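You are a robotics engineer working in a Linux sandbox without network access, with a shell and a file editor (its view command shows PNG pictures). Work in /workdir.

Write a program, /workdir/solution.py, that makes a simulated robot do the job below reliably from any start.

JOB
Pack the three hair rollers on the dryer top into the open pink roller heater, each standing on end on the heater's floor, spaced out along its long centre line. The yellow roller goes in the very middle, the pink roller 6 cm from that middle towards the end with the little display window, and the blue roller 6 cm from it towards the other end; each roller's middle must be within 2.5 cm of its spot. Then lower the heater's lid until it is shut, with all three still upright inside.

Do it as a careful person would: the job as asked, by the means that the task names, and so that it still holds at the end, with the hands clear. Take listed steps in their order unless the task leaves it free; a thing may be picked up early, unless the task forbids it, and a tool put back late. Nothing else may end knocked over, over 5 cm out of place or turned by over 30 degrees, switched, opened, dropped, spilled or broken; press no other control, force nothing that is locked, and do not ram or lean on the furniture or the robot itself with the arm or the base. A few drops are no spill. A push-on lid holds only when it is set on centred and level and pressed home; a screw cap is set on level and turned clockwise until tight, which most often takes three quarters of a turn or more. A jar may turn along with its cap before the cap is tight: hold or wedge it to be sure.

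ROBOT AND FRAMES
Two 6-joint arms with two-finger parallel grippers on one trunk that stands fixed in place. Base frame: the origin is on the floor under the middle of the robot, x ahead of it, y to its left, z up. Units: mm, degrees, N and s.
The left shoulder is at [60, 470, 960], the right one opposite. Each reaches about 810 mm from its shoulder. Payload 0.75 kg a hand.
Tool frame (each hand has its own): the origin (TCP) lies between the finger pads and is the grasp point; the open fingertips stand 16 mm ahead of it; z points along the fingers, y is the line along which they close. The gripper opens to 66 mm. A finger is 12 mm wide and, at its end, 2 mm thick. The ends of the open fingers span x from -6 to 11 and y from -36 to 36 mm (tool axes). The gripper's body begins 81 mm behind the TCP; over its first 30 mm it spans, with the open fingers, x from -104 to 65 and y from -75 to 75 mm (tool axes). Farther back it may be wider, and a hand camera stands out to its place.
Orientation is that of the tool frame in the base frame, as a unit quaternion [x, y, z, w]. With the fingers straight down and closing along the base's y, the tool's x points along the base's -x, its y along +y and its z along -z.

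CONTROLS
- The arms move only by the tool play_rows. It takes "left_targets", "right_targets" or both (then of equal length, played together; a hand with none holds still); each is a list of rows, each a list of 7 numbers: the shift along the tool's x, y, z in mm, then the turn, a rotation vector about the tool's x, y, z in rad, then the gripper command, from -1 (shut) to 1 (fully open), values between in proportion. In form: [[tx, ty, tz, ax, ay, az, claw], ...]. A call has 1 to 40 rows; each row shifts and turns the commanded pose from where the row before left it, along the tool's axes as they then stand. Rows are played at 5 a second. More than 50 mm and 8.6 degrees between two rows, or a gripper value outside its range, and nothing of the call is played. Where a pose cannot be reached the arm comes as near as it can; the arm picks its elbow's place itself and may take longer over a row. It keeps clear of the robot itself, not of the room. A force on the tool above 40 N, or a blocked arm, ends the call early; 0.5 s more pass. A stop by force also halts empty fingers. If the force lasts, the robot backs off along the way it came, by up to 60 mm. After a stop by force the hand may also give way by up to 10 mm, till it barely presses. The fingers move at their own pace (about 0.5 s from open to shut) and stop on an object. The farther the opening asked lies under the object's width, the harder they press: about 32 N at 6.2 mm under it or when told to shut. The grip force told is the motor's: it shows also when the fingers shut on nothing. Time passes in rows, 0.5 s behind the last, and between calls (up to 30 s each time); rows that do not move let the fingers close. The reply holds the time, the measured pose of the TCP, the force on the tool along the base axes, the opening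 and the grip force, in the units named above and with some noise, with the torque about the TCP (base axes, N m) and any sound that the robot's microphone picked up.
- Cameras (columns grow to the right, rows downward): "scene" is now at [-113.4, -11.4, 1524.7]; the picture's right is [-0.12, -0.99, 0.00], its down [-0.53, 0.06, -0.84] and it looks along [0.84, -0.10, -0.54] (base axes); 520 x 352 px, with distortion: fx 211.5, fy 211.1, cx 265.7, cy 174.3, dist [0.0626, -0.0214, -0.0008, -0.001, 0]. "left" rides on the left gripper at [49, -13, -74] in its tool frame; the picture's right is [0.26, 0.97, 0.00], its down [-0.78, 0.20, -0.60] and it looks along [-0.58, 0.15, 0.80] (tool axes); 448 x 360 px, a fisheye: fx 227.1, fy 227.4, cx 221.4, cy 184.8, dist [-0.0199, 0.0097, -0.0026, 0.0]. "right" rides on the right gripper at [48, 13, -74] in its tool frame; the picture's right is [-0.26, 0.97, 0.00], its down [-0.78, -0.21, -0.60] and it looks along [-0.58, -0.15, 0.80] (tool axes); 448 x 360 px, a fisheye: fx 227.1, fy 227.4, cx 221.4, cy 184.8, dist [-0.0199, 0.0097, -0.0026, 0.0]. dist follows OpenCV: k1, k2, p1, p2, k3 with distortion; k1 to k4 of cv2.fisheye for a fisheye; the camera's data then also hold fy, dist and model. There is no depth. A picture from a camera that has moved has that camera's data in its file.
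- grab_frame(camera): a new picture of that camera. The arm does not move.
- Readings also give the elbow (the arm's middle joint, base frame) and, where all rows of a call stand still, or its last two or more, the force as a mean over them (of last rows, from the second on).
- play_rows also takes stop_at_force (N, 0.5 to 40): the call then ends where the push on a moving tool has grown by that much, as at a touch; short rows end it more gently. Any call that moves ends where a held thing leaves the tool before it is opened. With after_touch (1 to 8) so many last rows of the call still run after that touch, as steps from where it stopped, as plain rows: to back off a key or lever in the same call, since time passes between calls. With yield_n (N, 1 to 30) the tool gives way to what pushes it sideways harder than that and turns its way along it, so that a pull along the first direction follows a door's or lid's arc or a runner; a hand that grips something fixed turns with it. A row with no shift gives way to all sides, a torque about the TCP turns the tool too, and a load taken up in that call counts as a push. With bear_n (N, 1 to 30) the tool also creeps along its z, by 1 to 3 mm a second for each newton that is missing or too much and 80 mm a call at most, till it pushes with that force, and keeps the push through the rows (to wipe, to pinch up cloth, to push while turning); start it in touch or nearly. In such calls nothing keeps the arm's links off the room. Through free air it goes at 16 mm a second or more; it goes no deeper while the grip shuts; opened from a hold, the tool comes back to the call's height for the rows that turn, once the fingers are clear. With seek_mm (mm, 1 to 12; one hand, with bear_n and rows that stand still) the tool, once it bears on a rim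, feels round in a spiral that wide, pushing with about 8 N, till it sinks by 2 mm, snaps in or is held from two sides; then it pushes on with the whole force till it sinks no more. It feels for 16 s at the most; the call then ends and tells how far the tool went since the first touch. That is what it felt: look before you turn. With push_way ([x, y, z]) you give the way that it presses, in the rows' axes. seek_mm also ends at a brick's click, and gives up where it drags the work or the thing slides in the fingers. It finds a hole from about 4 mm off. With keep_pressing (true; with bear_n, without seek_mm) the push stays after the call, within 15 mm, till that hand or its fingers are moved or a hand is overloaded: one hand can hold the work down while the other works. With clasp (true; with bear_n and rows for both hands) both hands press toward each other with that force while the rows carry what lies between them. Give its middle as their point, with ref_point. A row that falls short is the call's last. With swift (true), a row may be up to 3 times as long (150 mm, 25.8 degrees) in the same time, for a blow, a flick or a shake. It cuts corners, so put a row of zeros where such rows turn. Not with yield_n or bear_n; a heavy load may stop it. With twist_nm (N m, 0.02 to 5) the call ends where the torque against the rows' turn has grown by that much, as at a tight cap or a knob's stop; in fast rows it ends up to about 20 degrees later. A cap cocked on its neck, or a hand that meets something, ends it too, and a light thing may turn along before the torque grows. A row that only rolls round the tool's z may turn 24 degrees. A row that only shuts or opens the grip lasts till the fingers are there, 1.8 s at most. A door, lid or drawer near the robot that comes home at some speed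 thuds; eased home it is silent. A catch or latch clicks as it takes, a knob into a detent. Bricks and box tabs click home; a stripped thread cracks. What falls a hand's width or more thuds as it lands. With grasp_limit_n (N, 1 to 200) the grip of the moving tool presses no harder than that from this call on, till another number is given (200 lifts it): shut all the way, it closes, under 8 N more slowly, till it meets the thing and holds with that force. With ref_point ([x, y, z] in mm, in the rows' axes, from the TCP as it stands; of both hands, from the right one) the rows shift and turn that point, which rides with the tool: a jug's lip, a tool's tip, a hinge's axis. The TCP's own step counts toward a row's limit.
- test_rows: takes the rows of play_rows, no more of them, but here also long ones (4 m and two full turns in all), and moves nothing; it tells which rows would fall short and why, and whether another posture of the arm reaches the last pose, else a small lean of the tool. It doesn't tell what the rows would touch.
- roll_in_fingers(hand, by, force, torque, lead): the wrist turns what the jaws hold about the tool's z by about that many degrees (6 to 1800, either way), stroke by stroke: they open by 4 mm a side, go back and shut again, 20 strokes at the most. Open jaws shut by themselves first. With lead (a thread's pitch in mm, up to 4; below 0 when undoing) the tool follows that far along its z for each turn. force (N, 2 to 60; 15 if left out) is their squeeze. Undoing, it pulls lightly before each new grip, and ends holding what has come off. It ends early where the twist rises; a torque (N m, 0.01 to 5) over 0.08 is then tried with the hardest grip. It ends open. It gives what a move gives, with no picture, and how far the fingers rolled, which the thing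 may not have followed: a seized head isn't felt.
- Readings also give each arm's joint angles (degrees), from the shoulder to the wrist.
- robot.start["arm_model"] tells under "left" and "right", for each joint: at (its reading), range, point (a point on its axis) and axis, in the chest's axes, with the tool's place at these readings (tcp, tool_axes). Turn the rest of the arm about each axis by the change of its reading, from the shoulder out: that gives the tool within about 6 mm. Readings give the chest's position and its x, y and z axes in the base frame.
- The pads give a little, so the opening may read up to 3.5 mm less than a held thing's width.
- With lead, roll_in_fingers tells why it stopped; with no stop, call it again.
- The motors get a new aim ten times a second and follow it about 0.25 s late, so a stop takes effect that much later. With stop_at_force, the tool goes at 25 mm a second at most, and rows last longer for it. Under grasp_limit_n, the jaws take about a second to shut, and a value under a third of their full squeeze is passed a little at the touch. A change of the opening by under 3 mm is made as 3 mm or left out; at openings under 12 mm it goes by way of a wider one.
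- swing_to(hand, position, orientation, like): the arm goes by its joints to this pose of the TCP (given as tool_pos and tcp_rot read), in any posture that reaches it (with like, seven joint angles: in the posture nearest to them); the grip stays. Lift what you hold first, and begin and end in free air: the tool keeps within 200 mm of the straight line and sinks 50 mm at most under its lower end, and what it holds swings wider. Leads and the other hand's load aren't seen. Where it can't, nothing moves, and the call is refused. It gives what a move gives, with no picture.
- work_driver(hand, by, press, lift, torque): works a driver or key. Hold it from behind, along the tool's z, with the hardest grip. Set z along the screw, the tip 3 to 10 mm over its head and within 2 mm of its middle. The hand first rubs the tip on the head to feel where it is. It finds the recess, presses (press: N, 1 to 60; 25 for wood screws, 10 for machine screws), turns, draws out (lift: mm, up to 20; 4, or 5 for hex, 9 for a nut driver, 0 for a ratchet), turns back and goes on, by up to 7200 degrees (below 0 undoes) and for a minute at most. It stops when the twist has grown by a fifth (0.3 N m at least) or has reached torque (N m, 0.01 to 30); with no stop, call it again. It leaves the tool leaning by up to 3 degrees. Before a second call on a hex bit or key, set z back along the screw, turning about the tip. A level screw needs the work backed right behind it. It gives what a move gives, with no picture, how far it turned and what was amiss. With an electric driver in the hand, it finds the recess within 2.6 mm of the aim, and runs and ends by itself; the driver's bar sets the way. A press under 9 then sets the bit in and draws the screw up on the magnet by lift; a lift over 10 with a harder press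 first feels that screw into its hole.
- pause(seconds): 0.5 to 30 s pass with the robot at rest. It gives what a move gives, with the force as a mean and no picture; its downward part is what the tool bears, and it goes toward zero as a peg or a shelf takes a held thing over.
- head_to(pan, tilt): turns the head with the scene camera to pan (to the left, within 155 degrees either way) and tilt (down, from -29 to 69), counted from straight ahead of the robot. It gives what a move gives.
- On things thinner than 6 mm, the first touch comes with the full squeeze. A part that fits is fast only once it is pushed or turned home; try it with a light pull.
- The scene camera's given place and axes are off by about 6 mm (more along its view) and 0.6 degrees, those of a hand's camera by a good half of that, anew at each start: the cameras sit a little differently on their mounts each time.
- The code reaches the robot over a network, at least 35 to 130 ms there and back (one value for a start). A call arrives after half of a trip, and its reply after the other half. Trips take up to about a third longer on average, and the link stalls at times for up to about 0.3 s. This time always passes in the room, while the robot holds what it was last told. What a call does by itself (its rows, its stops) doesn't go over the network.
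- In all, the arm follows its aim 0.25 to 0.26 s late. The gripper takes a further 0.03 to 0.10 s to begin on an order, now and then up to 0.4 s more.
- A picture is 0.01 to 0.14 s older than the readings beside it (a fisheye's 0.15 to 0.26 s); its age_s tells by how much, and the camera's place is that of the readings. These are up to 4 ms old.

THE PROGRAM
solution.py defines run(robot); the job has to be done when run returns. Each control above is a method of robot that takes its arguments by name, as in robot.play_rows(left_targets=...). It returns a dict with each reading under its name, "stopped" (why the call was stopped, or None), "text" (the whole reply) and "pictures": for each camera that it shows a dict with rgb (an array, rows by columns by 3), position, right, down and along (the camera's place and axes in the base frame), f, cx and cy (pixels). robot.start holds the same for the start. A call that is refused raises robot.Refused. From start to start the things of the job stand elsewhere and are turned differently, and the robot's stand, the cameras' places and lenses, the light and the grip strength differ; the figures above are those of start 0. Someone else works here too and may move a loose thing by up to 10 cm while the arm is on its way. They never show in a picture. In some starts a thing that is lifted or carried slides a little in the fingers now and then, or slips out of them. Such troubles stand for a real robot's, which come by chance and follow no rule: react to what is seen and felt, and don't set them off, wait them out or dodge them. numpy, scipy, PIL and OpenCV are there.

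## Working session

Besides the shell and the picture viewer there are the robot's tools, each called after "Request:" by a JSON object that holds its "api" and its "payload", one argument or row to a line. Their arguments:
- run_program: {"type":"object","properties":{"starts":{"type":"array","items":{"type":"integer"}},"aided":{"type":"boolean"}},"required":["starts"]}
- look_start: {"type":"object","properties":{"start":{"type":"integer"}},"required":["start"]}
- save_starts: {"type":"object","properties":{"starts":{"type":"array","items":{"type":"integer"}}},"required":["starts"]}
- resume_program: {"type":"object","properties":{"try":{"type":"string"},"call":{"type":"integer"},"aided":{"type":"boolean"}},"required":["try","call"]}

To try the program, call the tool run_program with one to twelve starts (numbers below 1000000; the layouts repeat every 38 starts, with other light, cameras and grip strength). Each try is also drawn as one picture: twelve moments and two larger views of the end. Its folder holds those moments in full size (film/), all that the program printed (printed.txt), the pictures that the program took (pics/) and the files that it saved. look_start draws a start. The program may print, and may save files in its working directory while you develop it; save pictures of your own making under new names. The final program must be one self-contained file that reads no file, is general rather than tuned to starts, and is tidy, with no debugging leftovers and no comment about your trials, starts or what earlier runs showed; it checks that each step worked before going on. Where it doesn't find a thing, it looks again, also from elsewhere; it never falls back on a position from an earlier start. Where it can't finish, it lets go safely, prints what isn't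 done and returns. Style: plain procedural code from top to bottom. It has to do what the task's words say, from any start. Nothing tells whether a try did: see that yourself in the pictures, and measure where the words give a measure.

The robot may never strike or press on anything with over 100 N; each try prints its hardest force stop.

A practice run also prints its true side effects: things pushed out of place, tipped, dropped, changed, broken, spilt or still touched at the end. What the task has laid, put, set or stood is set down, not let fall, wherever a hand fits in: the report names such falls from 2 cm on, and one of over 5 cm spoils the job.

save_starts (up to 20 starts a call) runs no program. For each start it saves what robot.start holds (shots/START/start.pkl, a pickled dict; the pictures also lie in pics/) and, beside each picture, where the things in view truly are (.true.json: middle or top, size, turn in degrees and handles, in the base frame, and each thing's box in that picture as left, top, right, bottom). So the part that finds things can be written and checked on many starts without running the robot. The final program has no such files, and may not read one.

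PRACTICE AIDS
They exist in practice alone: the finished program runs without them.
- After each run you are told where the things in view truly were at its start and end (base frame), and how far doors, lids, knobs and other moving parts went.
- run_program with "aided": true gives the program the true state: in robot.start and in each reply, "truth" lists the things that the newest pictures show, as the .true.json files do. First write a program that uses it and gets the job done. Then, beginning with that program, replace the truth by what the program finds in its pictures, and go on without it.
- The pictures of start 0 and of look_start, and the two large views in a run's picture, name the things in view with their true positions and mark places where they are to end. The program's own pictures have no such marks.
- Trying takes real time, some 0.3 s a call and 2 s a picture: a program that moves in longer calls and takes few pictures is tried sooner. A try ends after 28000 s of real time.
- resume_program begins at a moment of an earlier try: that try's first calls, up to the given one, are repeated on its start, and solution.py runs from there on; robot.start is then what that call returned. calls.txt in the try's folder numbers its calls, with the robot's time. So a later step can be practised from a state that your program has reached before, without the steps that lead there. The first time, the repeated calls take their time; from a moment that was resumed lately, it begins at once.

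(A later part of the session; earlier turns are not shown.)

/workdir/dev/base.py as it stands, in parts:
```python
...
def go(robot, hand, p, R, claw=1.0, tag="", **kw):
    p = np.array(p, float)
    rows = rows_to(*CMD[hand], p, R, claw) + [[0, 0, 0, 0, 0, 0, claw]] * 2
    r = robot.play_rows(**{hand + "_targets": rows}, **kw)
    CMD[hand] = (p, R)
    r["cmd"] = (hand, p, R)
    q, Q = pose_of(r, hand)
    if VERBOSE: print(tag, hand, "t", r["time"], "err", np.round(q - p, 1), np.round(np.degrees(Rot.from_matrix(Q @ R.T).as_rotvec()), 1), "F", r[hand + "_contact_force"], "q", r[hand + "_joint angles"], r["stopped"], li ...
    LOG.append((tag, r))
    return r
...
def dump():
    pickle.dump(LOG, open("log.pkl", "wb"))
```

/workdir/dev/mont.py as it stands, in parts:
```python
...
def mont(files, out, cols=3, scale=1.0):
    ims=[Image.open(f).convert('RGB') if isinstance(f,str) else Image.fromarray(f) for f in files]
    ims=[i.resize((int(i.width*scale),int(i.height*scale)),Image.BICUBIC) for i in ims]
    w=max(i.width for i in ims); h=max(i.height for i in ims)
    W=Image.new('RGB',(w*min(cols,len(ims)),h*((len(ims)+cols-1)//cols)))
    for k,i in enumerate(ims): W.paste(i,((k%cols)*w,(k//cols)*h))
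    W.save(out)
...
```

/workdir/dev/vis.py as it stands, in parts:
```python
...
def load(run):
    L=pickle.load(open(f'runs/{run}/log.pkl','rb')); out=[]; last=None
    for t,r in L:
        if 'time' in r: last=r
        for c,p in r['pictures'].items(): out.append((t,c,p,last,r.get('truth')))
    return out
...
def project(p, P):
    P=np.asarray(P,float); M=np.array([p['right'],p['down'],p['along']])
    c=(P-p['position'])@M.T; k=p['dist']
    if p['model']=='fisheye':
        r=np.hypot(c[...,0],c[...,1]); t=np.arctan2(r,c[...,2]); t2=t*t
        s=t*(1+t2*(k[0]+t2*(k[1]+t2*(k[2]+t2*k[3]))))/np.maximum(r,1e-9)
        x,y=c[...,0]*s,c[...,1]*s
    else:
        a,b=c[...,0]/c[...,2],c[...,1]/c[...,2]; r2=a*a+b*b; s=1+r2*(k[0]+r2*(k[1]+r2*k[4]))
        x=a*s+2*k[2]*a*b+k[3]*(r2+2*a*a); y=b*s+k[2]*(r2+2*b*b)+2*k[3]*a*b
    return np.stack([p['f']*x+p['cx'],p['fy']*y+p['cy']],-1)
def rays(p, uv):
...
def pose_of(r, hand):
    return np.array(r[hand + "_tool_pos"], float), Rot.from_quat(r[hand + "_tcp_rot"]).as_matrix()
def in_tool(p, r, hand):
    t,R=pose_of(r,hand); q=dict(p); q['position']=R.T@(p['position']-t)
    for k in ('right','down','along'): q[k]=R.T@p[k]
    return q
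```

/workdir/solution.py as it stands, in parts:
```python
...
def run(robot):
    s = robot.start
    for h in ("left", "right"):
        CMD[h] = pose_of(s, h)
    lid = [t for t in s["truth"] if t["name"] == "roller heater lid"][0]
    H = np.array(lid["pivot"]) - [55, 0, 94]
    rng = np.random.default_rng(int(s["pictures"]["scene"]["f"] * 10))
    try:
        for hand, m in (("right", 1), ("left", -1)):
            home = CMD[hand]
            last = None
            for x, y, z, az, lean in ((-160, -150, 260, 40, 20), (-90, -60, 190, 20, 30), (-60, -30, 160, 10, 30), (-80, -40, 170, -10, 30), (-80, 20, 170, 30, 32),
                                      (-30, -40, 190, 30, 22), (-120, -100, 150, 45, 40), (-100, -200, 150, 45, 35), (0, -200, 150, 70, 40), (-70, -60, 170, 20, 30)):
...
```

View /workdir/tmp/a.png

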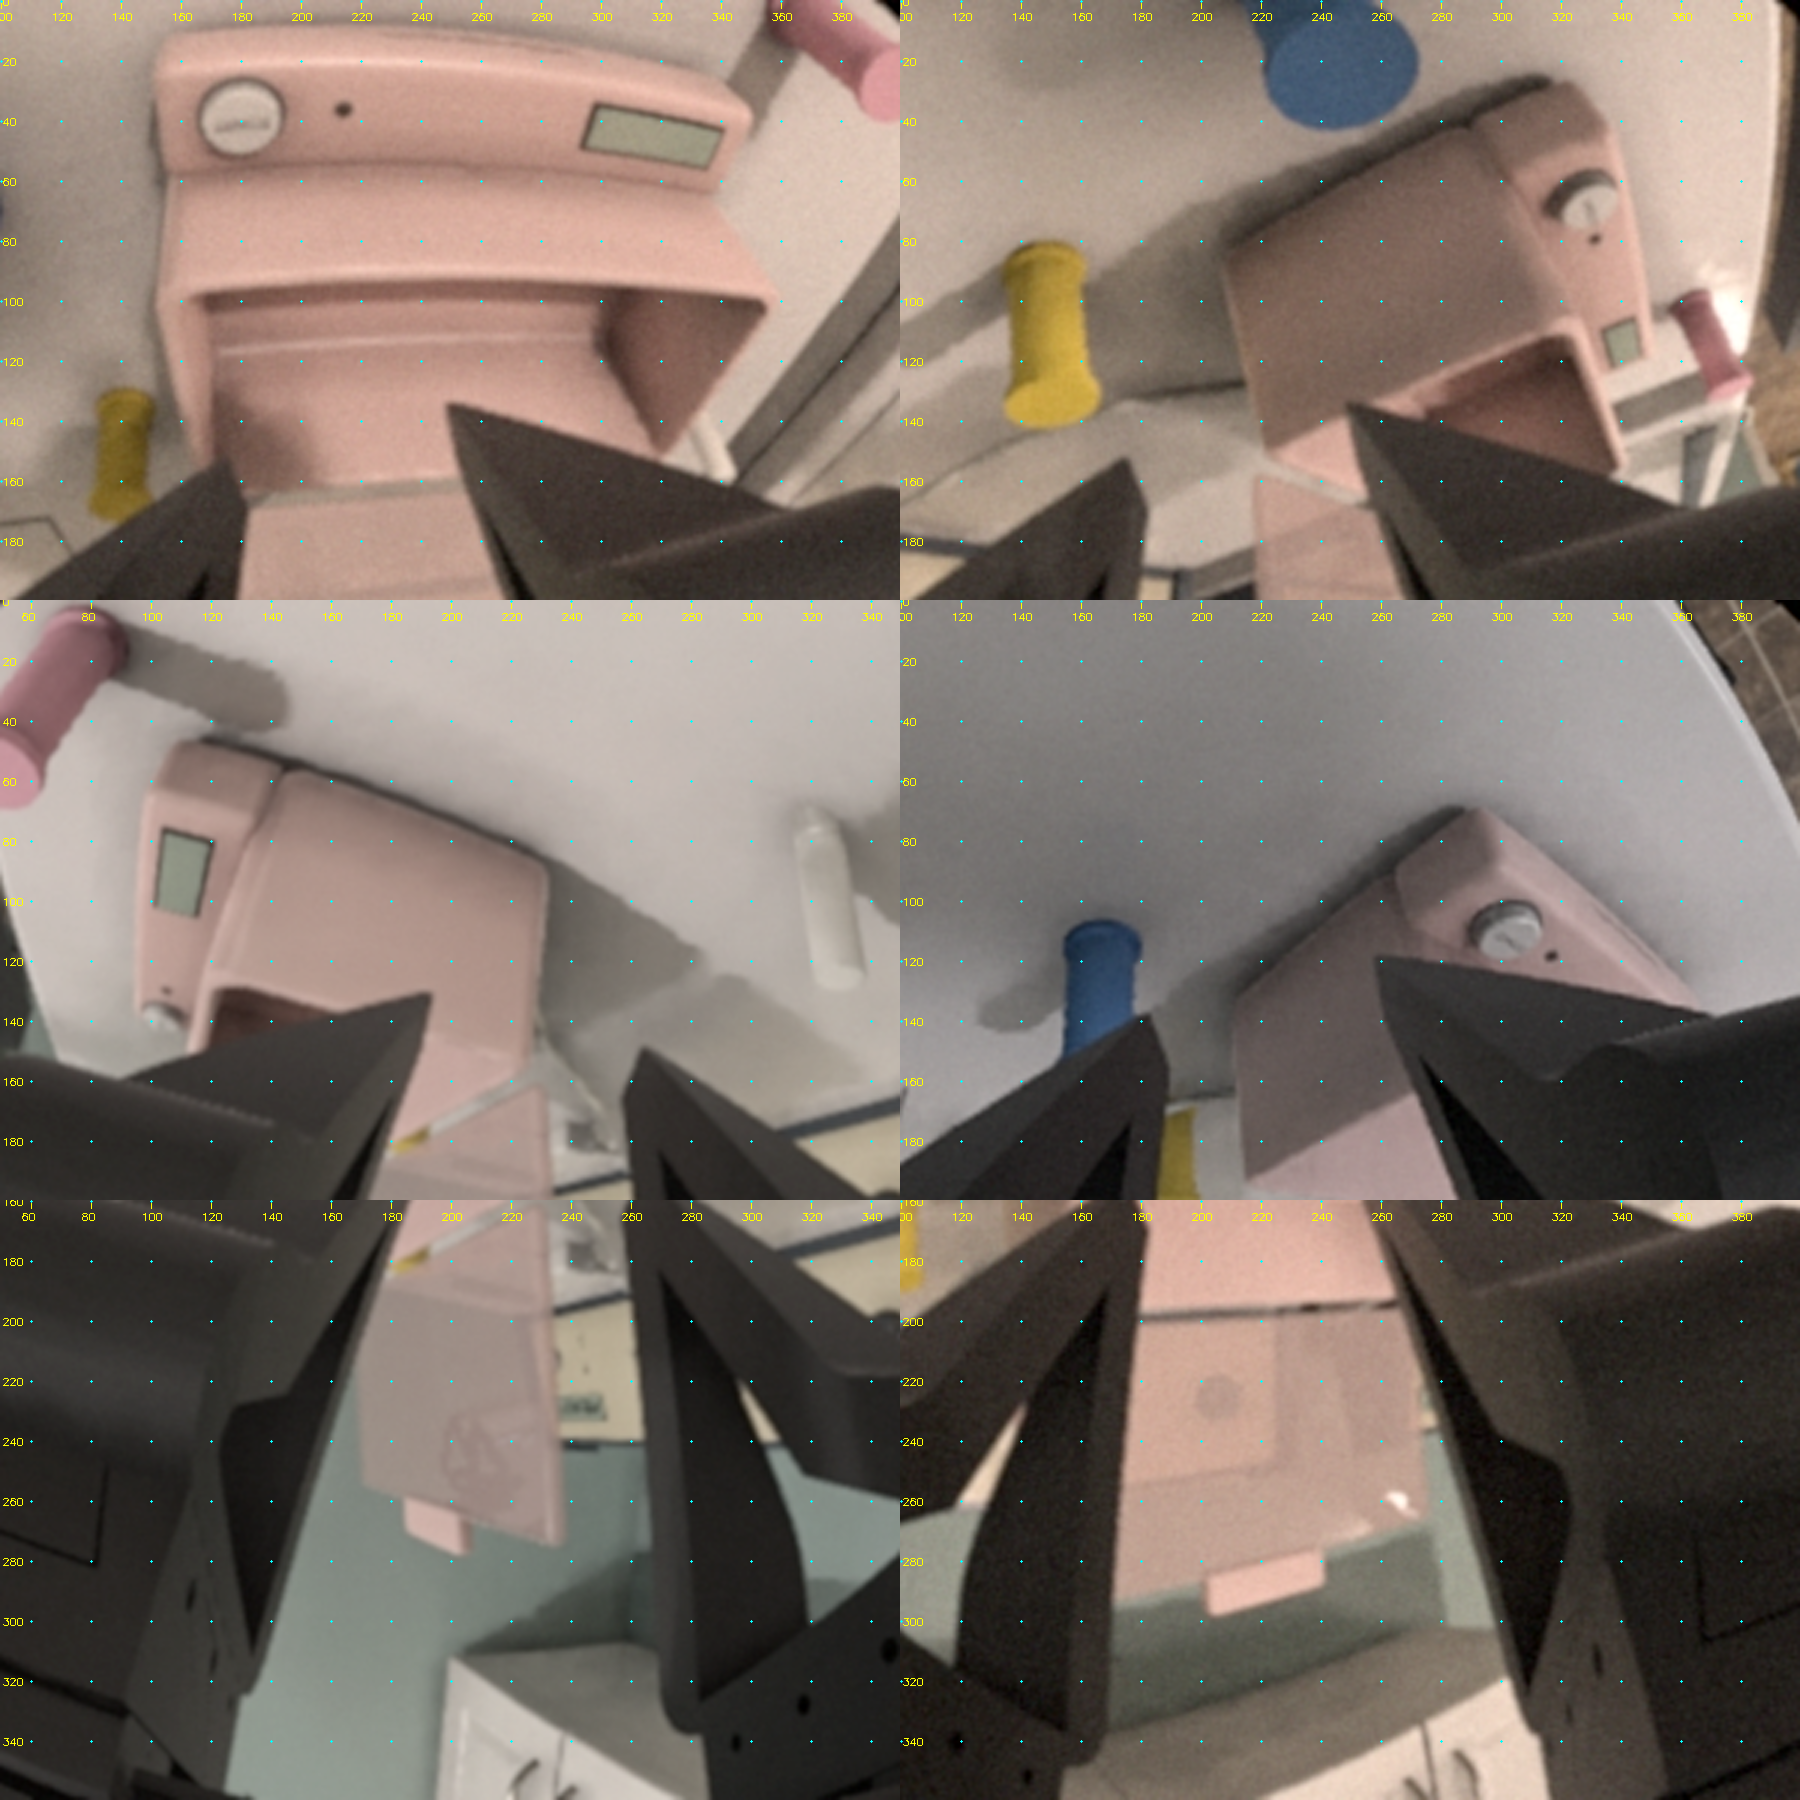

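```bash
cd /workdir; cat > dev/fit.py <<'EOF'
import numpy as np, cv2
from scipy.spatial.transform import Rotation as Rot
from scipy.ndimage import map_coordinates
from vis import project, rays, pose_of, in_tool
PAR=dict(tx0=-55,tx1=55,ty=100,tz0=5,tz1=89,rv=7,rt=1.5,rb=3, lx0=-95,ly=100,lz0=5,lz1=37,lr=5,
  l0=0,l1=110,lw=100,ln0=-3,ln1=3,tab1=126,tabw=25,tn0=-3,tn1=3,dx=-76,dy=62,dhx=10,dhy=24,dz=37.5,br=13,bz=39,ix=51,iy=96)
def boxes(q,angle=100):
    a=np.radians(angle); L=np.array([[-np.cos(a),0,np.sin(a)],[0,1,0],[np.sin(a),0,np.cos(a)]]).T; I=np.eye(3); o=np.zeros(3); pv=np.array([55,0,94.])
    return [(o,I,np.array([q['tx0'],-q['ty'],q['tz0']]),np.array([q['tx1'],q['ty'],q['tz1']])),
            (o,I,np.array([q['lx0'],-q['ly'],q['lz0']]),np.array([-50,q['ly'],q['lz1']])),
            (pv,L,np.array([q['l0'],-q['lw'],q['ln0']]),np.array([q['l1'],q['lw'],q['ln1']])),
            (pv,L,np.array([105,-q['tabw'],q['tn0']]),np.array([q['tab1'],q['tabw'],q['tn1']]))]
NS={0:(14,28,10),1:(5,28,3),2:(14,24,0),3:(2,7,0)}
def edges(q,angle=100):
    rows=[]
    for b,(o,M,lo,hi) in enumerate(boxes(q,angle)):
        for ax in range(3):
            i,j=[k for k in range(3) if k!=ax]; n=NS[b][ax]
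            if n==0: continue
            for si in (0,1):
                for sj in (0,1):
                    r=(q['rv'] if ax==2 else q['rt'] if sj else q['rb']) if b==0 else q['lr'] if b==1 else 1.
                    n1=np.eye(3)[i]*(2*si-1); n2=np.eye(3)[j]*(2*sj-1)
                    m=(7,7,4,6)[b]
                    for s in np.linspace(lo[ax]+m,hi[ax]-m,n):
                        p=np.zeros(3); p[ax]=s; p[i]=(lo,hi)[si][i]; p[j]=(lo,hi)[sj][j]
                        rows.append([*(o+M@(p-r*(n1+n2))),*M[:,ax],*(M@n1),*(M@n2),r,b])
    for ax,n in ((0,3),(1,8)):
        h=(q['dhx'],q['dhy']); 
        for sg in (-1,1):
            for s in np.linspace(-h[ax]+3,h[ax]-3,n):
                p=np.array([q['dx'],q['dy'],q['dz']],float); p[ax]+=s; p[1-ax]+=sg*h[1-ax]; nn=-sg*np.eye(3)[1-ax]
                rows.append([*p,*np.eye(3)[ax],*nn,*nn,0,-1])
    for t in np.linspace(0,2*np.pi,14,endpoint=False):
        nn=np.array([np.cos(t),np.sin(t),0]); rows.append([*([-76,-75,q['bz']]+q['br']*nn),-nn[1],nn[0],0,*-nn,*-nn,0,-2])
    return np.array(rows)
def hits(C,D,box):
    o,M,lo,hi=box; c=(C-o)@M; d=D@M; d=np.where(np.abs(d)<1e-9,1e-9,d)
    a,b=(lo-c)/d,(hi-c)/d; t0,t1=np.minimum(a,b).max(-1),np.maximum(a,b).min(-1)
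    return np.where((t0<t1)&(t1>0),t0,np.inf)
def contour(E,B,C,f=227):
    A,T,n1,n2,r,b=E[:,:3],E[:,3:6],E[:,6:9],E[:,9:12],E[:,12],E[:,13]
    v=A-C; dist=np.linalg.norm(v,axis=1); v=v/dist[:,None]
    m=np.cross(T,v); m/=np.linalg.norm(m,axis=1)[:,None]+1e-9; m*=np.sign((m*(n1+n2)).sum(1))[:,None]
    P=A+r[:,None]*m
    ok=np.where(b>=0,(v*n1).sum(1)*(v*n2).sum(1)<0,v[:,2]<-0.3)
    for off in (0,4):
        D=P+m*(off*dist/f)[:,None]-C
        for k,box in enumerate(B):
            t=hits(C,D,box)
            ok&=np.where(b>=0,(b==k)|np.isinf(t)|((off==0)&(t>0.97)),(k==1)|(t>0.97))
    return P,m,ok
def moved(cam,x,pivot):
    R=Rot.from_rotvec(x[3:]).as_matrix(); c=dict(cam)
    c['position']=pivot+R@(cam['position']-pivot)+x[:3]
    for k in ('right','down','along'): c[k]=R@cam[k]
    return c
FING=np.array([(x,y,z) for x0,x1,y1,z in ((-6,6,2,17),(-24,19,22,-34),(-29,27,26,-46),(-27,26,28,-57),(-22,22,28,-72)) for x in np.linspace(x0,x1,4) for y in (0,y1)],float)
def finger_mask(ct,gap,shape):
    m=np.zeros(shape,np.uint8)
    for s in (-1,1):
        uv=project(ct,(FING+[0,gap/2,0])*[1,s,1]); cv2.fillConvexPoly(m,cv2.convexHull(uv.round().astype(np.int32)),1)
    return m
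def white(rgb,sel):
    px=rgb[sel].astype(float)+2; px=px[(px.max(1)<250)&(px.min(1)>70)]
    c=np.log(px[:,[0,2]]/px[:,[1]]); m=np.median(c,0)
    for s in (0.1,0.06,0.04,0.04):
        w=np.exp(-((c-m)**2).sum(1)/(2*s*s)); m=(c*w[:,None]).sum(0)/w.sum()
    return np.array([np.exp(m[0]),1,np.exp(m[1])])
def prep(cam,ct,gap):
    rgb=cam['rgb']; h,w=rgb.shape[:2]; uv=np.stack(np.meshgrid(np.arange(w),np.arange(h)),-1); D=rays(cam,uv); C=cam['position']
    fm=cv2.dilate(finger_mask(ct,gap,(h,w)),np.ones((19,19),np.uint8))>0
    lum=cv2.GaussianBlur(rgb.astype(np.float32).mean(2),(0,0),1.5)
    valid=~fm&(cv2.erode((lum>22).astype(np.uint8),np.ones((7,7),np.uint8))>0)
    t=-C[2]/np.minimum(D[...,2],-1e-3); G=C+D*t[...,None]
    table=valid&(G[...,0]>-150)&(G[...,0]<250)&(np.abs(G[...,1])<300)&np.isinf(hits(C,D,(np.zeros(3),np.eye(3),np.array([-105,-110,0]),np.array([70,110,100]))))
    wb=white(rgb,table); im=rgb/wb
    pink=(im[...,0]+0.5*im[...,2]-1.5*im[...,1]).astype(np.float32)/(cv2.GaussianBlur(im[...,1].astype(np.float32),(0,0),4)+15)
    return np.clip(pink,-0.08,0.35),valid,wb
def samp(img,uv): return map_coordinates(img,[uv[...,1],uv[...,0]],order=1,cval=0)
def match(cam,E,B,img,valid,rng):
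    P,m,ok=contour(E,B,cam['position'],cam['f']); uv=project(cam,P)
    t=project(cam,P+E[:,3:6])-uv; n=np.stack([-t[:,1],t[:,0]],1); tl=np.linalg.norm(n,axis=1); n/=tl[:,None]+1e-9
    n*=np.sign((n*(project(cam,P+m)-uv)).sum(1))[:,None]
    ok&=samp(valid.astype(np.float32),uv)>0.9
    idx=np.flatnonzero(ok); uv,n=uv[idx],n[idx]
    s=np.arange(-rng-1,rng+1.01,0.5); tt=np.stack([-n[:,1],n[:,0]],1)
    pos=uv[:,None]+n[:,None]*s[None,:,None]
    prof=sum(samp(img,pos+k*tt[:,None]) for k in (-2,0,2))/3; v=samp(valid.astype(np.float32),pos)>0.9
    g=(prof[:,:-4]-prof[:,4:])*(v[:,:-4]&v[:,4:]); s=s[2:-2]
    k=np.argmax(g*np.exp(-0.5*(s/rng)**2),1); k=np.clip(k,1,len(s)-2); r=np.arange(len(k))
    a,b,c=g[r,k-1],g[r,k],g[r,k+1]; d=s[k]+0.5*np.clip(0.5*(a-c)/np.minimum(a-2*b+c,-1e-6),-1,1)
    return idx,P[idx],uv+n*d[:,None],n,np.clip((b-0.015)/0.05,0,1),d
def fit(cam,pivot,pink,valid,q=PAR,st=8.,sr=0.07):
    E,B=edges(q),boxes(q)
    sm=cv2.GaussianBlur(pink*valid,(0,0),2.5)/(cv2.GaussianBlur(valid.astype(np.float32),(0,0),2.5)+1e-3)
    gx,gy=cv2.Sobel(sm,-1,1,0)/8*valid,cv2.Sobel(sm,-1,0,1)/8*valid
    P,m,ok=contour(E,B,cam['position']); P,m=P[ok],m[ok]
    cands=[]
    M=np.array([cam['right'],cam['down'],cam['along']])
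    for roll in (-4,0,4):
        for a in np.arange(-9,9.1,1):
            for b in np.arange(-9,9.1,1):
                w=np.radians([a,b,roll])@M; c=moved(cam,np.r_[0,0,0,w],cam['position']); uv=project(c,P); n=project(c,P+m)-uv; n/=np.linalg.norm(n,axis=1)[:,None]
                cands.append((np.clip(-(samp(gx,uv)*n[:,0]+samp(gy,uv)*n[:,1]),-0.01,0.025).sum(),w))
    w=max(cands,key=lambda c:c[0])[1]
    R=Rot.from_rotvec(w).as_matrix(); x=np.r_[-(R@(cam['position']-pivot)+pivot-cam['position']),w]
    W0=np.diag([1/st]*3+[1/sr]*3); eps=np.array([.1]*3+[1e-3]*3)
    for rng,sig in ((14,6),(10,4),(8,3),(6,2),(4,1.5),(3,1),(3,1),(3,.8)):
        img=sm if rng>8 else cv2.GaussianBlur(pink,(0,0),0.8)
        idx,P,tg,n,wt,d=match(moved(cam,x,pivot),E,B,img,valid,rng)
        for it in range(3):
            f=lambda x:((project(moved(cam,x,pivot),P)-tg)*n).sum(1)
            r=f(x); J=np.stack([(f(x+np.eye(6)[k]*eps[k])-r)/eps[k] for k in range(6)],1)
            ww=wt/(1+(r/sig)**2)**2/(sig*2)**2
            Hs=J.T@(J*ww[:,None])+W0@W0; x=x-np.linalg.solve(Hs,J.T@(ww*r)+W0@W0@x)
    r=f(x); good=(wt>0.3)&(np.abs(r)<1.5)
    return x,np.linalg.inv(Hs),good.sum(),len(idx),(idx,P,tg,n,wt,r)
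def dataset(runs):
    from vis import load
    out=[]
    for run in runs:
        P=load(run); H=None
        for t,c,p,r,tr in P:
            for th in tr or []:
                if th['name']=='roller heater lid': H=np.array(th['pivot'])-[55,0,94]
        for t,c,p,r,tr in P:
            if c=='scene' or t in('d_right',): continue
            cam=dict(p); cam['position']=p['position']-H; tcp,R=pose_of(r,c)
            out.append(dict(run=run,hand=c,cam=cam,ct=in_tool(p,r,c),gap=r[c+'_finger_gap'],tcp=tcp-H,R=R,H=H,q=r[c+'_joint angles']))
    return out
EOF
cat > dev/t1.py <<'EOF'
import sys; sys.path.insert(0,'dev')
from fit import *; from mont import mont; import pickle,time
np.set_printoptions(precision=1,suppress=True,linewidth=200)
D=dataset(['005_start0']+[f'006_start{s}' for s in (1,7,14,20,8,9)])
ims=[]
t0=time.time()
for i,d in enumerate(D):
    d['pink'],d['valid'],wb=prep(d['cam'],d['ct'],d['gap'])
    x,C,g,n,m=fit(d['cam'],d['tcp'],d['pink'],d['valid']); d['x']=x; d['g']=(g,n)
    if i%7==3:
        im=np.dstack([np.clip(d['pink']*600+60,0,255)*(0.5+0.5*d['valid'])]*3).astype(np.uint8)
        uv=project(moved(d['cam'],x,d['tcp']),m[1])
        for u,r,w in zip(uv,m[5],m[4]): cv2.circle(im,tuple(u.round().astype(int)),1,(0,255,0) if abs(r)<1.5 and w>.3 else (255,0,0),-1)
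        ims.append(im)
print(time.time()-t0,len(D)); print([d['g'] for d in D][:0], np.round([d['g'][0]/d['g'][1] for d in D],2)*10)
pickle.dump(D,open('tmp/D.pkl','wb'))
mont(ims[:12],'tmp/a.png',4,1)
EOF
python3 dev/t1.py
```

```text
22.33808469772339 99
[] [9.4 9.2 9.7 9.6 8.4 8.7 8.7 7.9 7.3 9.1 7.8 9.5 8.2 8.1 7.4 7.5 8.4 7.8 8.8 9.8 9.4 9.6 8.7 8.5 9.5 9.  8.1 8.1 8.8 7.9 8.6 9.1 8.9 7.8 9.7 8.4 8.8 8.7 9.4 8.2 9.1 8.6 8.4 8.2 8.6 9.1 7.6 8.3 8.
 8.  7.3 7.7 9.3 9.  8.9 9.4 8.6 9.9 8.7 8.1 9.1 8.8 8.5 9.2 8.3 9.6 8.4 8.  8.8 8.2 8.3 8.6 8.2 8.4 9.3 8.3 8.9 9.1 9.6 8.6 9.  9.7 8.6 8.9 9.5 8.7 9.  9.3 9.1 8.3 9.3 8.6 8.3 8.9 9.7 7.7 8.1 8.3
 8.4]
```

View /workdir/tmp/a.png

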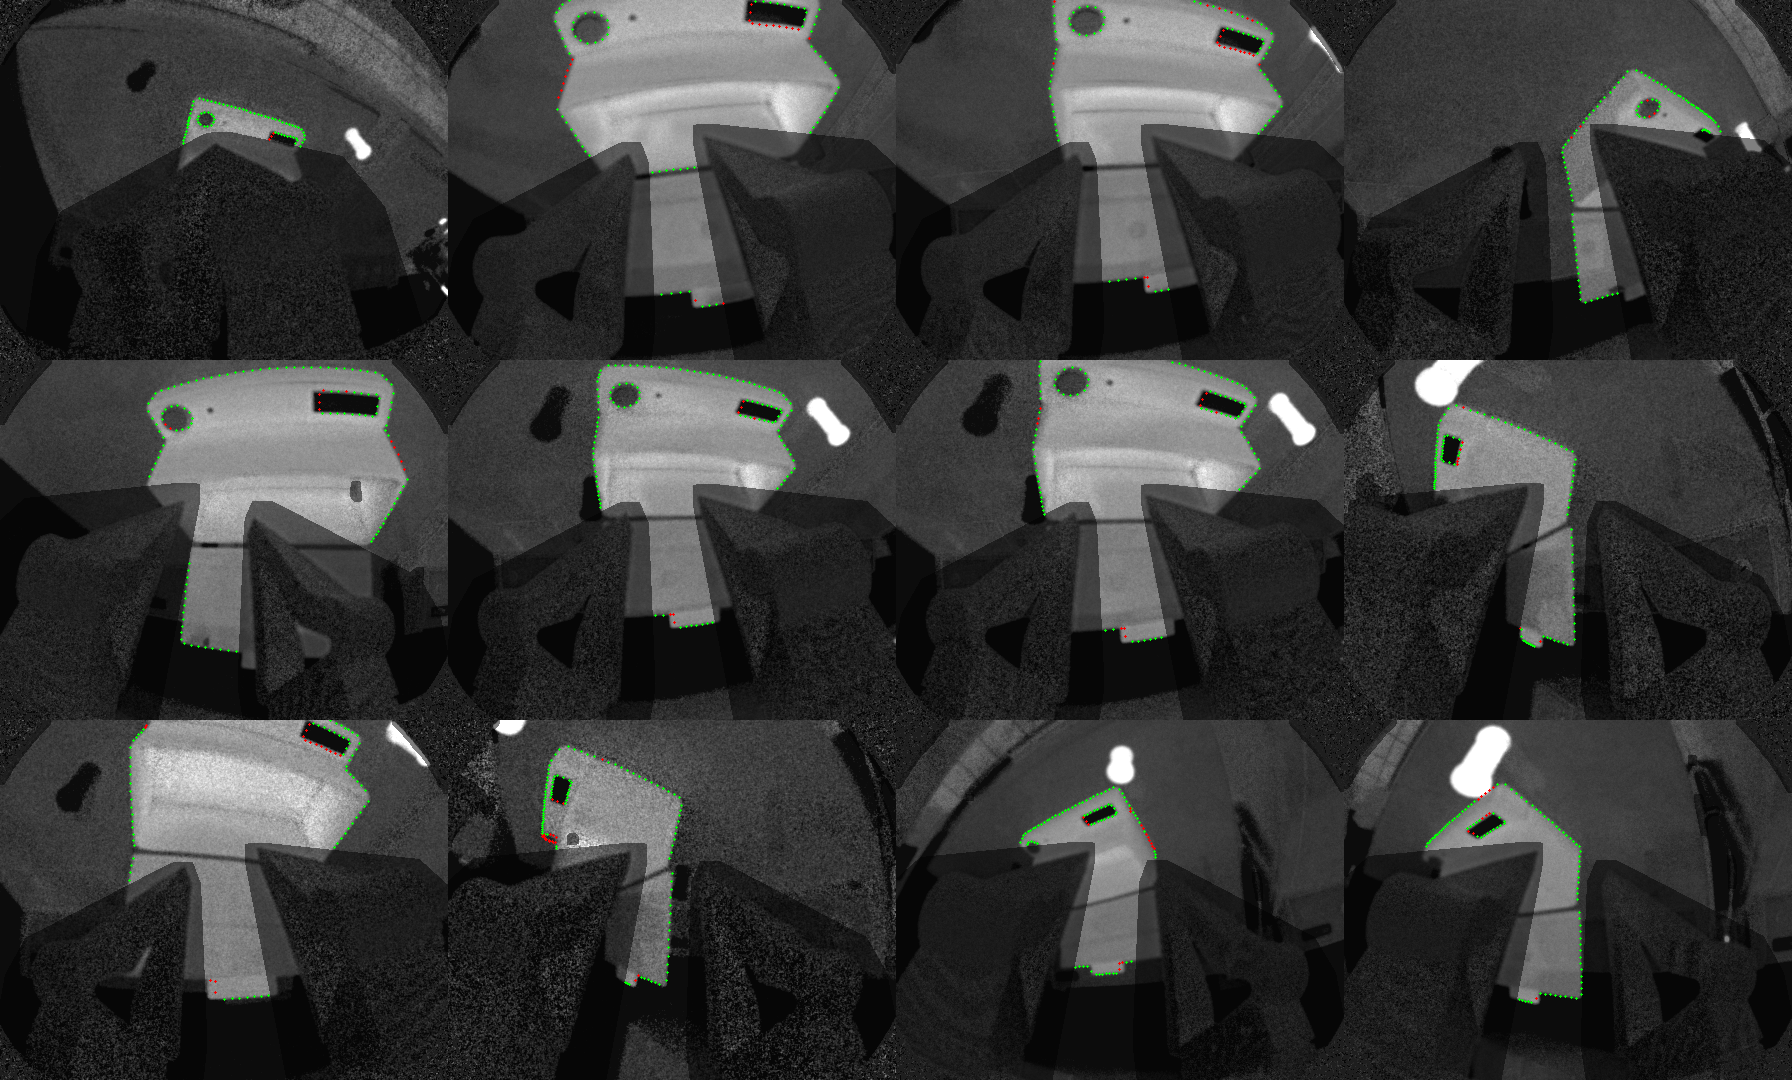

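```bash
cd /workdir; cat > dev/ba.py <<'EOF'
import sys; sys.path.insert(0,'dev')
from fit import *; import pickle
np.set_printoptions(precision=1,suppress=True,linewidth=200)
D=pickle.load(open('tmp/D.pkl','rb'))
q=dict(PAR); keys=[k for k in q if k not in('ix','iy','ty','tx1')]
eps=np.array([.1]*3+[1e-3]*3); W0=np.diag([1/8]*3+[1/.07]*3)
for it in range(10):
    E,B=edges(q),boxes(q); Es=[]
    for k in keys:
        q2=dict(q); q2[k]+=0.1; Es.append(edges(q2))
    S=np.eye(len(keys))/3**2; bb=np.array([(q[k]-PAR[k]) for k in keys])/3**2; keep=[]; res=[]
    for d in D:
        x=d['x']; cam=moved(d['cam'],x,d['tcp'])
        idx,P,tg,n,wt,_=match(cam,E,B,cv2.GaussianBlur(d['pink'],(0,0),0.8),d['valid'],5 if it<4 else 3)
        f=lambda x,P:((project(moved(d['cam'],x,d['tcp']),P)-tg)*n).sum(1)
        r=f(x,P); J=np.stack([(f(x+np.eye(6)[k]*eps[k],P)-r)/eps[k] for k in range(6)],1)
        K=np.stack([(f(x,contour(e[idx],[],cam['position'])[0])-r)/0.1 for e in Es],1)
        sig=2 if it<4 else 0.8
        w=wt/(1+(r/sig)**2)**2/1.5**2
        A=J.T@(J*w[:,None])+W0@W0; Bm=J.T@(K*w[:,None]); g=J.T@(w*r)+W0@W0@x; Ai=np.linalg.inv(A)
        S+=K.T@(K*w[:,None])-Bm.T@Ai@Bm; bb+=K.T@(w*r)-Bm.T@Ai@g; keep.append((Ai,Bm,g)); res.append(r[wt>.3]); d['cov']=Ai
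    dq=-np.linalg.solve(S,bb)
    for k,v in zip(keys,dq): q[k]+=v
    for d,(Ai,Bm,g) in zip(D,keep): d['x']=d['x']-Ai@(g+Bm@dq)
    res=np.concatenate(res); print(it,np.median(np.abs(res)),np.mean(np.abs(res)<1))
print({k:round(float(v),1) for k,v in q.items()}); print(dict(zip(keys,np.sqrt(np.diag(np.linalg.inv(S))).round(1).tolist())))
pickle.dump(D,open('tmp/D2.pkl','wb')); pickle.dump(q,open('tmp/q.pkl','wb'))
for d in D[:54]:
    x=d['x']; R=d['R']; print(d['run'][4:],d['hand'][0],d['tcp'].round(),'base',x[:3],np.degrees(x[3:]),'tool',R.T@x[:3],np.degrees(R.T@x[3:]),'sd %.1f'%np.sqrt(np.trace(d['cov'][:3,:3])))
EOF
python3 dev/ba.py
```

```text
0 0.3428786087346077 0.8223598761114996
1 0.22259782960004104 0.9416819012797075
2 0.20323412027029433 0.9521479064709081
3 0.20177659355007604 0.9529550398839739
4 0.2013612160865539 0.9617272727272728
5 0.1946093733993574 0.9594361073215097
6 0.19340932287668905 0.9587544386779568
7 0.1920276426937813 0.9581929137444212
8 0.19108867588398185 0.9577901358373598
9 0.1907148205394893 0.9574138245486048
{'tx0': -55.5, 'tx1': 55.0, 'ty': 100.0, 'tz0': 5.6, 'tz1': 88.8, 'rv': 10.6, 'rt': 2.3, 'rb': 3.8, 'lx0': -95.3, 'ly': 99.8, 'lz0': 4.1, 'lz1': 36.6, 'lr': 6.4, 'l0': 0.4, 'l1': 110.0, 'lw': 99.7, 'ln0': -1.7, 'ln1': 2.8, 'tab1': 126.2, 'tabw': 29.1, 'tn0': -3.2, 'tn1': 3.8, 'dx': -76.4, 'dy': 60.0, 'dhx': 8.9, 'dhy': 25.9, 'dz': 37.3, 'br': 13.2, 'bz': 37.8, 'ix': 51.0, 'iy': 96.0}
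{'tx0': 0.4, 'tz0': 1.4, 'tz1': 0.8, 'rv': 0.6, 'rt': 0.7, 'rb': 2.2, 'lx0': 0.2, 'ly': 0.2, 'lz0': 0.8, 'lz1': 0.8, 'lr': 0.9, 'l0': 0.7, 'l1': 0.7, 'lw': 0.4, 'ln0': 0.8, 'ln1': 0.5, 'tab1': 0.7, 'tabw': 0.3, 'tn0': 0.7, 'tn1': 0.8, 'dx': 0.2, 'dy': 0.1, 'dhx': 0.1, 'dhy': 0.1, 'dz': 0.7, 'br': 0.1, 'bz': 0.7}
start0 r [-192.  -89.  282.] base [-4.4  1.3  2.7] [-0.9 -1.   1.1] tool [ 2.7  3.3 -3.3] [ 1.1 -0.4 -1.3] sd 6.1
start0 r [-191.  -90.  282.] base [-3.4  1.4  1.8] [-1.1 -1.   1.2] tool [ 1.9  2.9 -2.1] [ 1.3 -0.3 -1.4] sd 7.9
start0 r [-191.  -90.  282.] base [-3.4 -0.9  1.5] [-0.3 -0.8  0.6] tool [ 3.1  0.9 -2. ] [ 0.6 -0.6 -0.7] sd 9.4
start0 r [-191.  -90.  282.] base [-2.7 -0.4  3.2] [-0.6 -0.6  1.1] tool [ 1.9  1.  -3.5] [ 0.7 -0.3 -1.2] sd 9.2
start0 r [-61. -39. 202.] base [-3.8  4.9  2.5] [-1.5 -0.3  1.1] tool [ 2.1  5.4 -3.2] [ 1.2 -0.  -1.5] sd 2.1
start0 r [-56. -18. 126.] base [-5.4  3.6  1.4] [-1.5 -1.1  1.3] tool [ 3.9  4.5 -2.9] [ 1.2 -0.9 -1.7] sd 0.8
start0 r [  19. -201.  143.] base [-4.6 -2.9  0. ] [-1.3 -1.2  0.9] tool [ 3.9  3.3 -1.8] [ 1.   0.8 -1.4] sd 2.1
start0 r [-153. -195.  109.] base [-3.8  0.7  0.8] [-1.1 -1.1  1.7] tool [ 2.9  2.2 -1.5] [ 1.  -0.5 -2. ] sd 9.2
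start1 r [-161. -153.  259.] base [ 0.  -3.1 -3. ] [-1.   0.7 -1.6] tool [ 2.8 -2.4  2.2] [0.9 1.2 1.4] sd 6.9
start1 r [-91. -61. 185.] base [ 1.4 -2.1 -3.6] [-0.7  0.6 -1.7] tool [ 1.3 -2.4  3.5] [1.3 0.8 1.3] sd 2.3
start1 r [-61. -31. 154.] base [ 1.  -2.2 -3.3] [-0.6  0.2 -1.8] tool [ 1.1 -2.3  3.2] [1.4 0.3 1.3] sd 1.3
start1 r [-80. -42. 166.] base [ 0.8 -1.7 -2.6] [-0.7 -0.3 -2.1] tool [ 0.4 -1.6  2.8] [ 1.6 -0.4  1.5] sd 1.6
start1 r [-80.  20. 161.] base [ 0.8 -2.  -4. ] [-0.7  0.4 -1.8] tool [ 2.3 -2.1  3.3] [1.3 0.8 1.3] sd 1.2
start1 r [-32. -40. 189.] base [ 1.5 -2.8 -4.2] [-0.6  1.1 -1.5] tool [ 1.6 -3.1  3.9] [0.5 1.2 1.5] sd 1.8
start1 r [-117.  -99.  138.] base [ 0.9 -1.  -5.4] [-0.3  1.4 -0.8] tool [ 3.5 -1.3  4.2] [-0.1  1.2  1.1] sd 2.6
start1 r [ -98. -200.  138.] base [-0.7 -0.3 -5.8] [-0.2  1.3 -0.8] tool [3.8 0.2 4.4] [-0.2  1.1  1.1] sd 3.1
start1 r [  -3. -200.  149.] base [-1.   0.7 -4.4] [-0.7  1.8 -0.5] tool [2.6 1.2 3.6] [-0.8  1.2  1.3] sd 2.0
start1 r [-70. -63. 168.] base [ 1.3 -1.5 -3.5] [-0.8  0.7 -1.7] tool [ 1.1 -1.8  3.4] [1.3 0.9 1.2] sd 1.8
start1 l [-122.  103.  146.] base [ 5.7  4.3 -5.5] [ 3.7 -1.2 -2.1] tool [2.7 7.  5. ] [-1.3  1.7  3.8] sd 1.9
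start1 l [-98. 196. 134.] base [ 2.7  2.6 -5.6] [ 3.9 -0.8 -2.1] tool [3.1 3.7 4.8] [-1.6  2.2  3.6] sd 3.0
start1 l [ -1. 201. 147.] base [ 2.3  0.7 -5.9] [ 3.5 -0.5 -3.1] tool [3.7 2.4 4.6] [0.7 3.1 3.5] sd 2.1
start7 r [-162. -151.  258.] base [ 0.4 -4.7 -3.6] [-1.8  4.  -2.7] tool [ 3.8 -3.9  2.5] [-0.2  4.3  2.9] sd 7.3
start7 r [-92. -62. 187.] base [ 6.9 -9.7 -5.3] [-0.5  4.7 -3.3] tool [ -0.1 -11.4   6.3] [0.6 4.7 3.4] sd 2.1
start7 r [-118.  -96.  136.] base [ 7.7 -8.1 -5.9] [-0.5  5.3 -3.4] tool [  3.9 -11.1   4.6] [-0.6  4.2  4.7] sd 2.0
start7 r [ -96. -194.  140.] base [ 4.  -5.  -5.1] [ 0.3  5.6 -2.8] tool [ 3.5 -6.3  3.9] [-1.9  3.7  4.6] sd 2.7
start7 r [  -2. -201.  146.] base [-0.1 -0.6  0.1] [ 1.3  5.3 -0.7] tool [ 0.4 -0.1 -0.4] [-3.7  0.6  4. ] sd 2.0
start7 r [-71. -60. 165.] base [ 7.3 -9.7 -5.7] [-0.4  4.8 -3.2] tool [ -0.2 -11.6   6.8] [0.4 4.7 3.4] sd 1.6
start7 l [-164.  151.  258.] base [-5.8  5.2  2.6] [-1.1  1.6  1.3] tool [ 6.5  0.3 -5.1] [ 1.3  0.6 -1.9] sd 6.1
start7 l [-91.  64. 188.] base [-7.7  5.1 -1.2] [-1.5  1.5  1.4] tool [ 8.5  2.1 -3.3] [ 1.   1.  -2.1] sd 2.3
start7 l [-62.  32. 158.] base [-8.2  4.4 -2.6] [-1.5  1.4  1.3] tool [ 9.   2.9 -2.1] [ 0.9  1.1 -2. ] sd 1.3
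start7 l [-80.  41. 167.] base [-8.6  1.6 -3. ] [-1.7  1.1  1.1] tool [ 8.6  3.  -1.5] [ 0.7  1.3 -1.7] sd 1.5
start7 l [-81. -22. 155.] base [-6.   6.9 -1.7] [-1.6  1.6  1.4] tool [ 8.3  3.  -2.9] [ 1.2  0.6 -2.3] sd 1.2
start7 l [-32.  40. 187.] base [-5.6  5.5  1.1] [-1.2  1.6  1.1] tool [ 6.6  2.  -3.8] [ 1.2  0.8 -1.7] sd 1.9
start7 l [-118.   98.  138.] base [-4.4  8.5 -2.7] [-2.   1.6  1.8] tool [ 8.9  2.9 -3.5] [ 0.9 -0.2 -3. ] sd 1.8
start7 l [-97. 200. 142.] base [-5.4  7.9 -1.2] [-2.   1.1  2. ] tool [ 8.5  1.7 -4.2] [ 0.7 -0.7 -2.9] sd 2.8
start7 l [ -0. 203. 150.] base [-0.1  9.8  0.9] [-1.8  1.   1.8] tool [ 6.6  3.3 -6.6] [ 0.  -1.3 -2.4] sd 2.2
start7 l [-72.  62. 168.] base [-7.7  5.5 -1.1] [-1.5  1.5  1.5] tool [ 8.4  2.5 -3.6] [ 0.9  0.9 -2.3] sd 1.7
start14 r [-162. -153.  258.] base [-4.7  1.4  1.7] [ 1.3 -2.   2.1] tool [ 2.   4.1 -2.5] [-0.4 -2.4 -2.1] sd 6.0
start14 r [-92. -63. 184.] base [-7.8  6.9  4.1] [ 0.3 -1.9  2.2] tool [ 2.3  9.1 -6.1] [-0.8 -2.  -2.1] sd 2.3
start14 r [-61. -30. 156.] base [-7.9  7.6  3.6] [ 0.2 -1.9  2.3] tool [ 3.8  8.8 -6.4] [-1.  -1.9 -2. ] sd 1.2
start14 r [-80. -41. 166.] base [-6.7  8.9  2.7] [ 0.2 -1.6  2.4] tool [ 5.6  7.5 -6.5] [-1.7 -1.6 -1.8] sd 1.4
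start14 r [-79.  24. 146.] base [-9.1  5.9  4.2] [ 0.5 -2.1  2.1] tool [ 2.1  9.5 -6.3] [-0.5 -2.2 -2. ] sd 1.2
start14 r [-119.  -98.  137.] base [-8.   3.3  2.7] [ 0.9 -2.6  2.2] tool [ 0.8  7.9 -4.3] [-0.5 -2.5 -2.4] sd 2.5
start14 r [ -97. -198.  141.] base [-5.8  2.   4.3] [-0.1 -2.5  1.6] tool [-0.2  5.5 -5.1] [ 0.7 -1.7 -2.3] sd 2.8
start14 r [  -3. -201.  148.] base [-4.5 -1.8  0.9] [-0.6 -2.7  0.7] tool [ 1.9  3.6 -2.8] [ 1.7 -0.4 -2.3] sd 2.0
start14 r [-71. -62. 166.] base [-7.9  6.7  3.7] [ 0.4 -2.1  2.4] tool [ 2.6  9.  -5.8] [-0.8 -2.1 -2.2] sd 1.8
start14 l [-162.  151.  258.] base [ 6.2  3.3 -0.1] [ 2.1 -1.9  1.2] tool [-2.5  6.5  1. ] [-3.  -0.1 -0.2] sd 5.5
start14 l [-91.  63. 184.] base [5.1 1.8 3.4] [ 1.6 -1.8  0.8] tool [-5.3  3.5 -0.9] [-2.3 -1.1  0.3] sd 2.3
start14 l [-60.  31. 154.] base [3.9 1.6 4.3] [ 1.6 -1.8  1.1] tool [-5.2  2.3 -2. ] [-2.2 -1.5 -0. ] sd 1.3
start14 l [-79. -19. 164.] base [4.9 1.3 3.1] [ 1.4 -1.6  1.2] tool [-4.7  3.5 -0.7] [-2.4 -0.7 -0. ] sd 1.2
start14 l [-119.   99.  137.] base [ 4.4 -1.4  0.7] [ 1.6 -1.4 -0.4] tool [-3.6  2.1  2. ] [-1.4  0.2  1.6] sd 2.0
start14 l [-99. 197. 143.] base [ 3.6 -0.4 -1. ] [ 2.6 -1.  -0.3] tool [-1.8  2.3  2.4] [-1.9  1.1  1.7] sd 2.6
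start14 l [ -2. 201. 149.] base [ 1.4 -3.1 -5.2] [ 3.1 -0.4 -0.9] tool [0.7 0.2 6.2] [-0.6  2.8  1.6] sd 2.1
start14 l [-70.  61. 166.] base [5.1 1.5 2.9] [ 1.7 -1.9  0.6] tool [-5.2  3.2 -0.4] [-2.2 -1.2  0.5] sd 1.8
```

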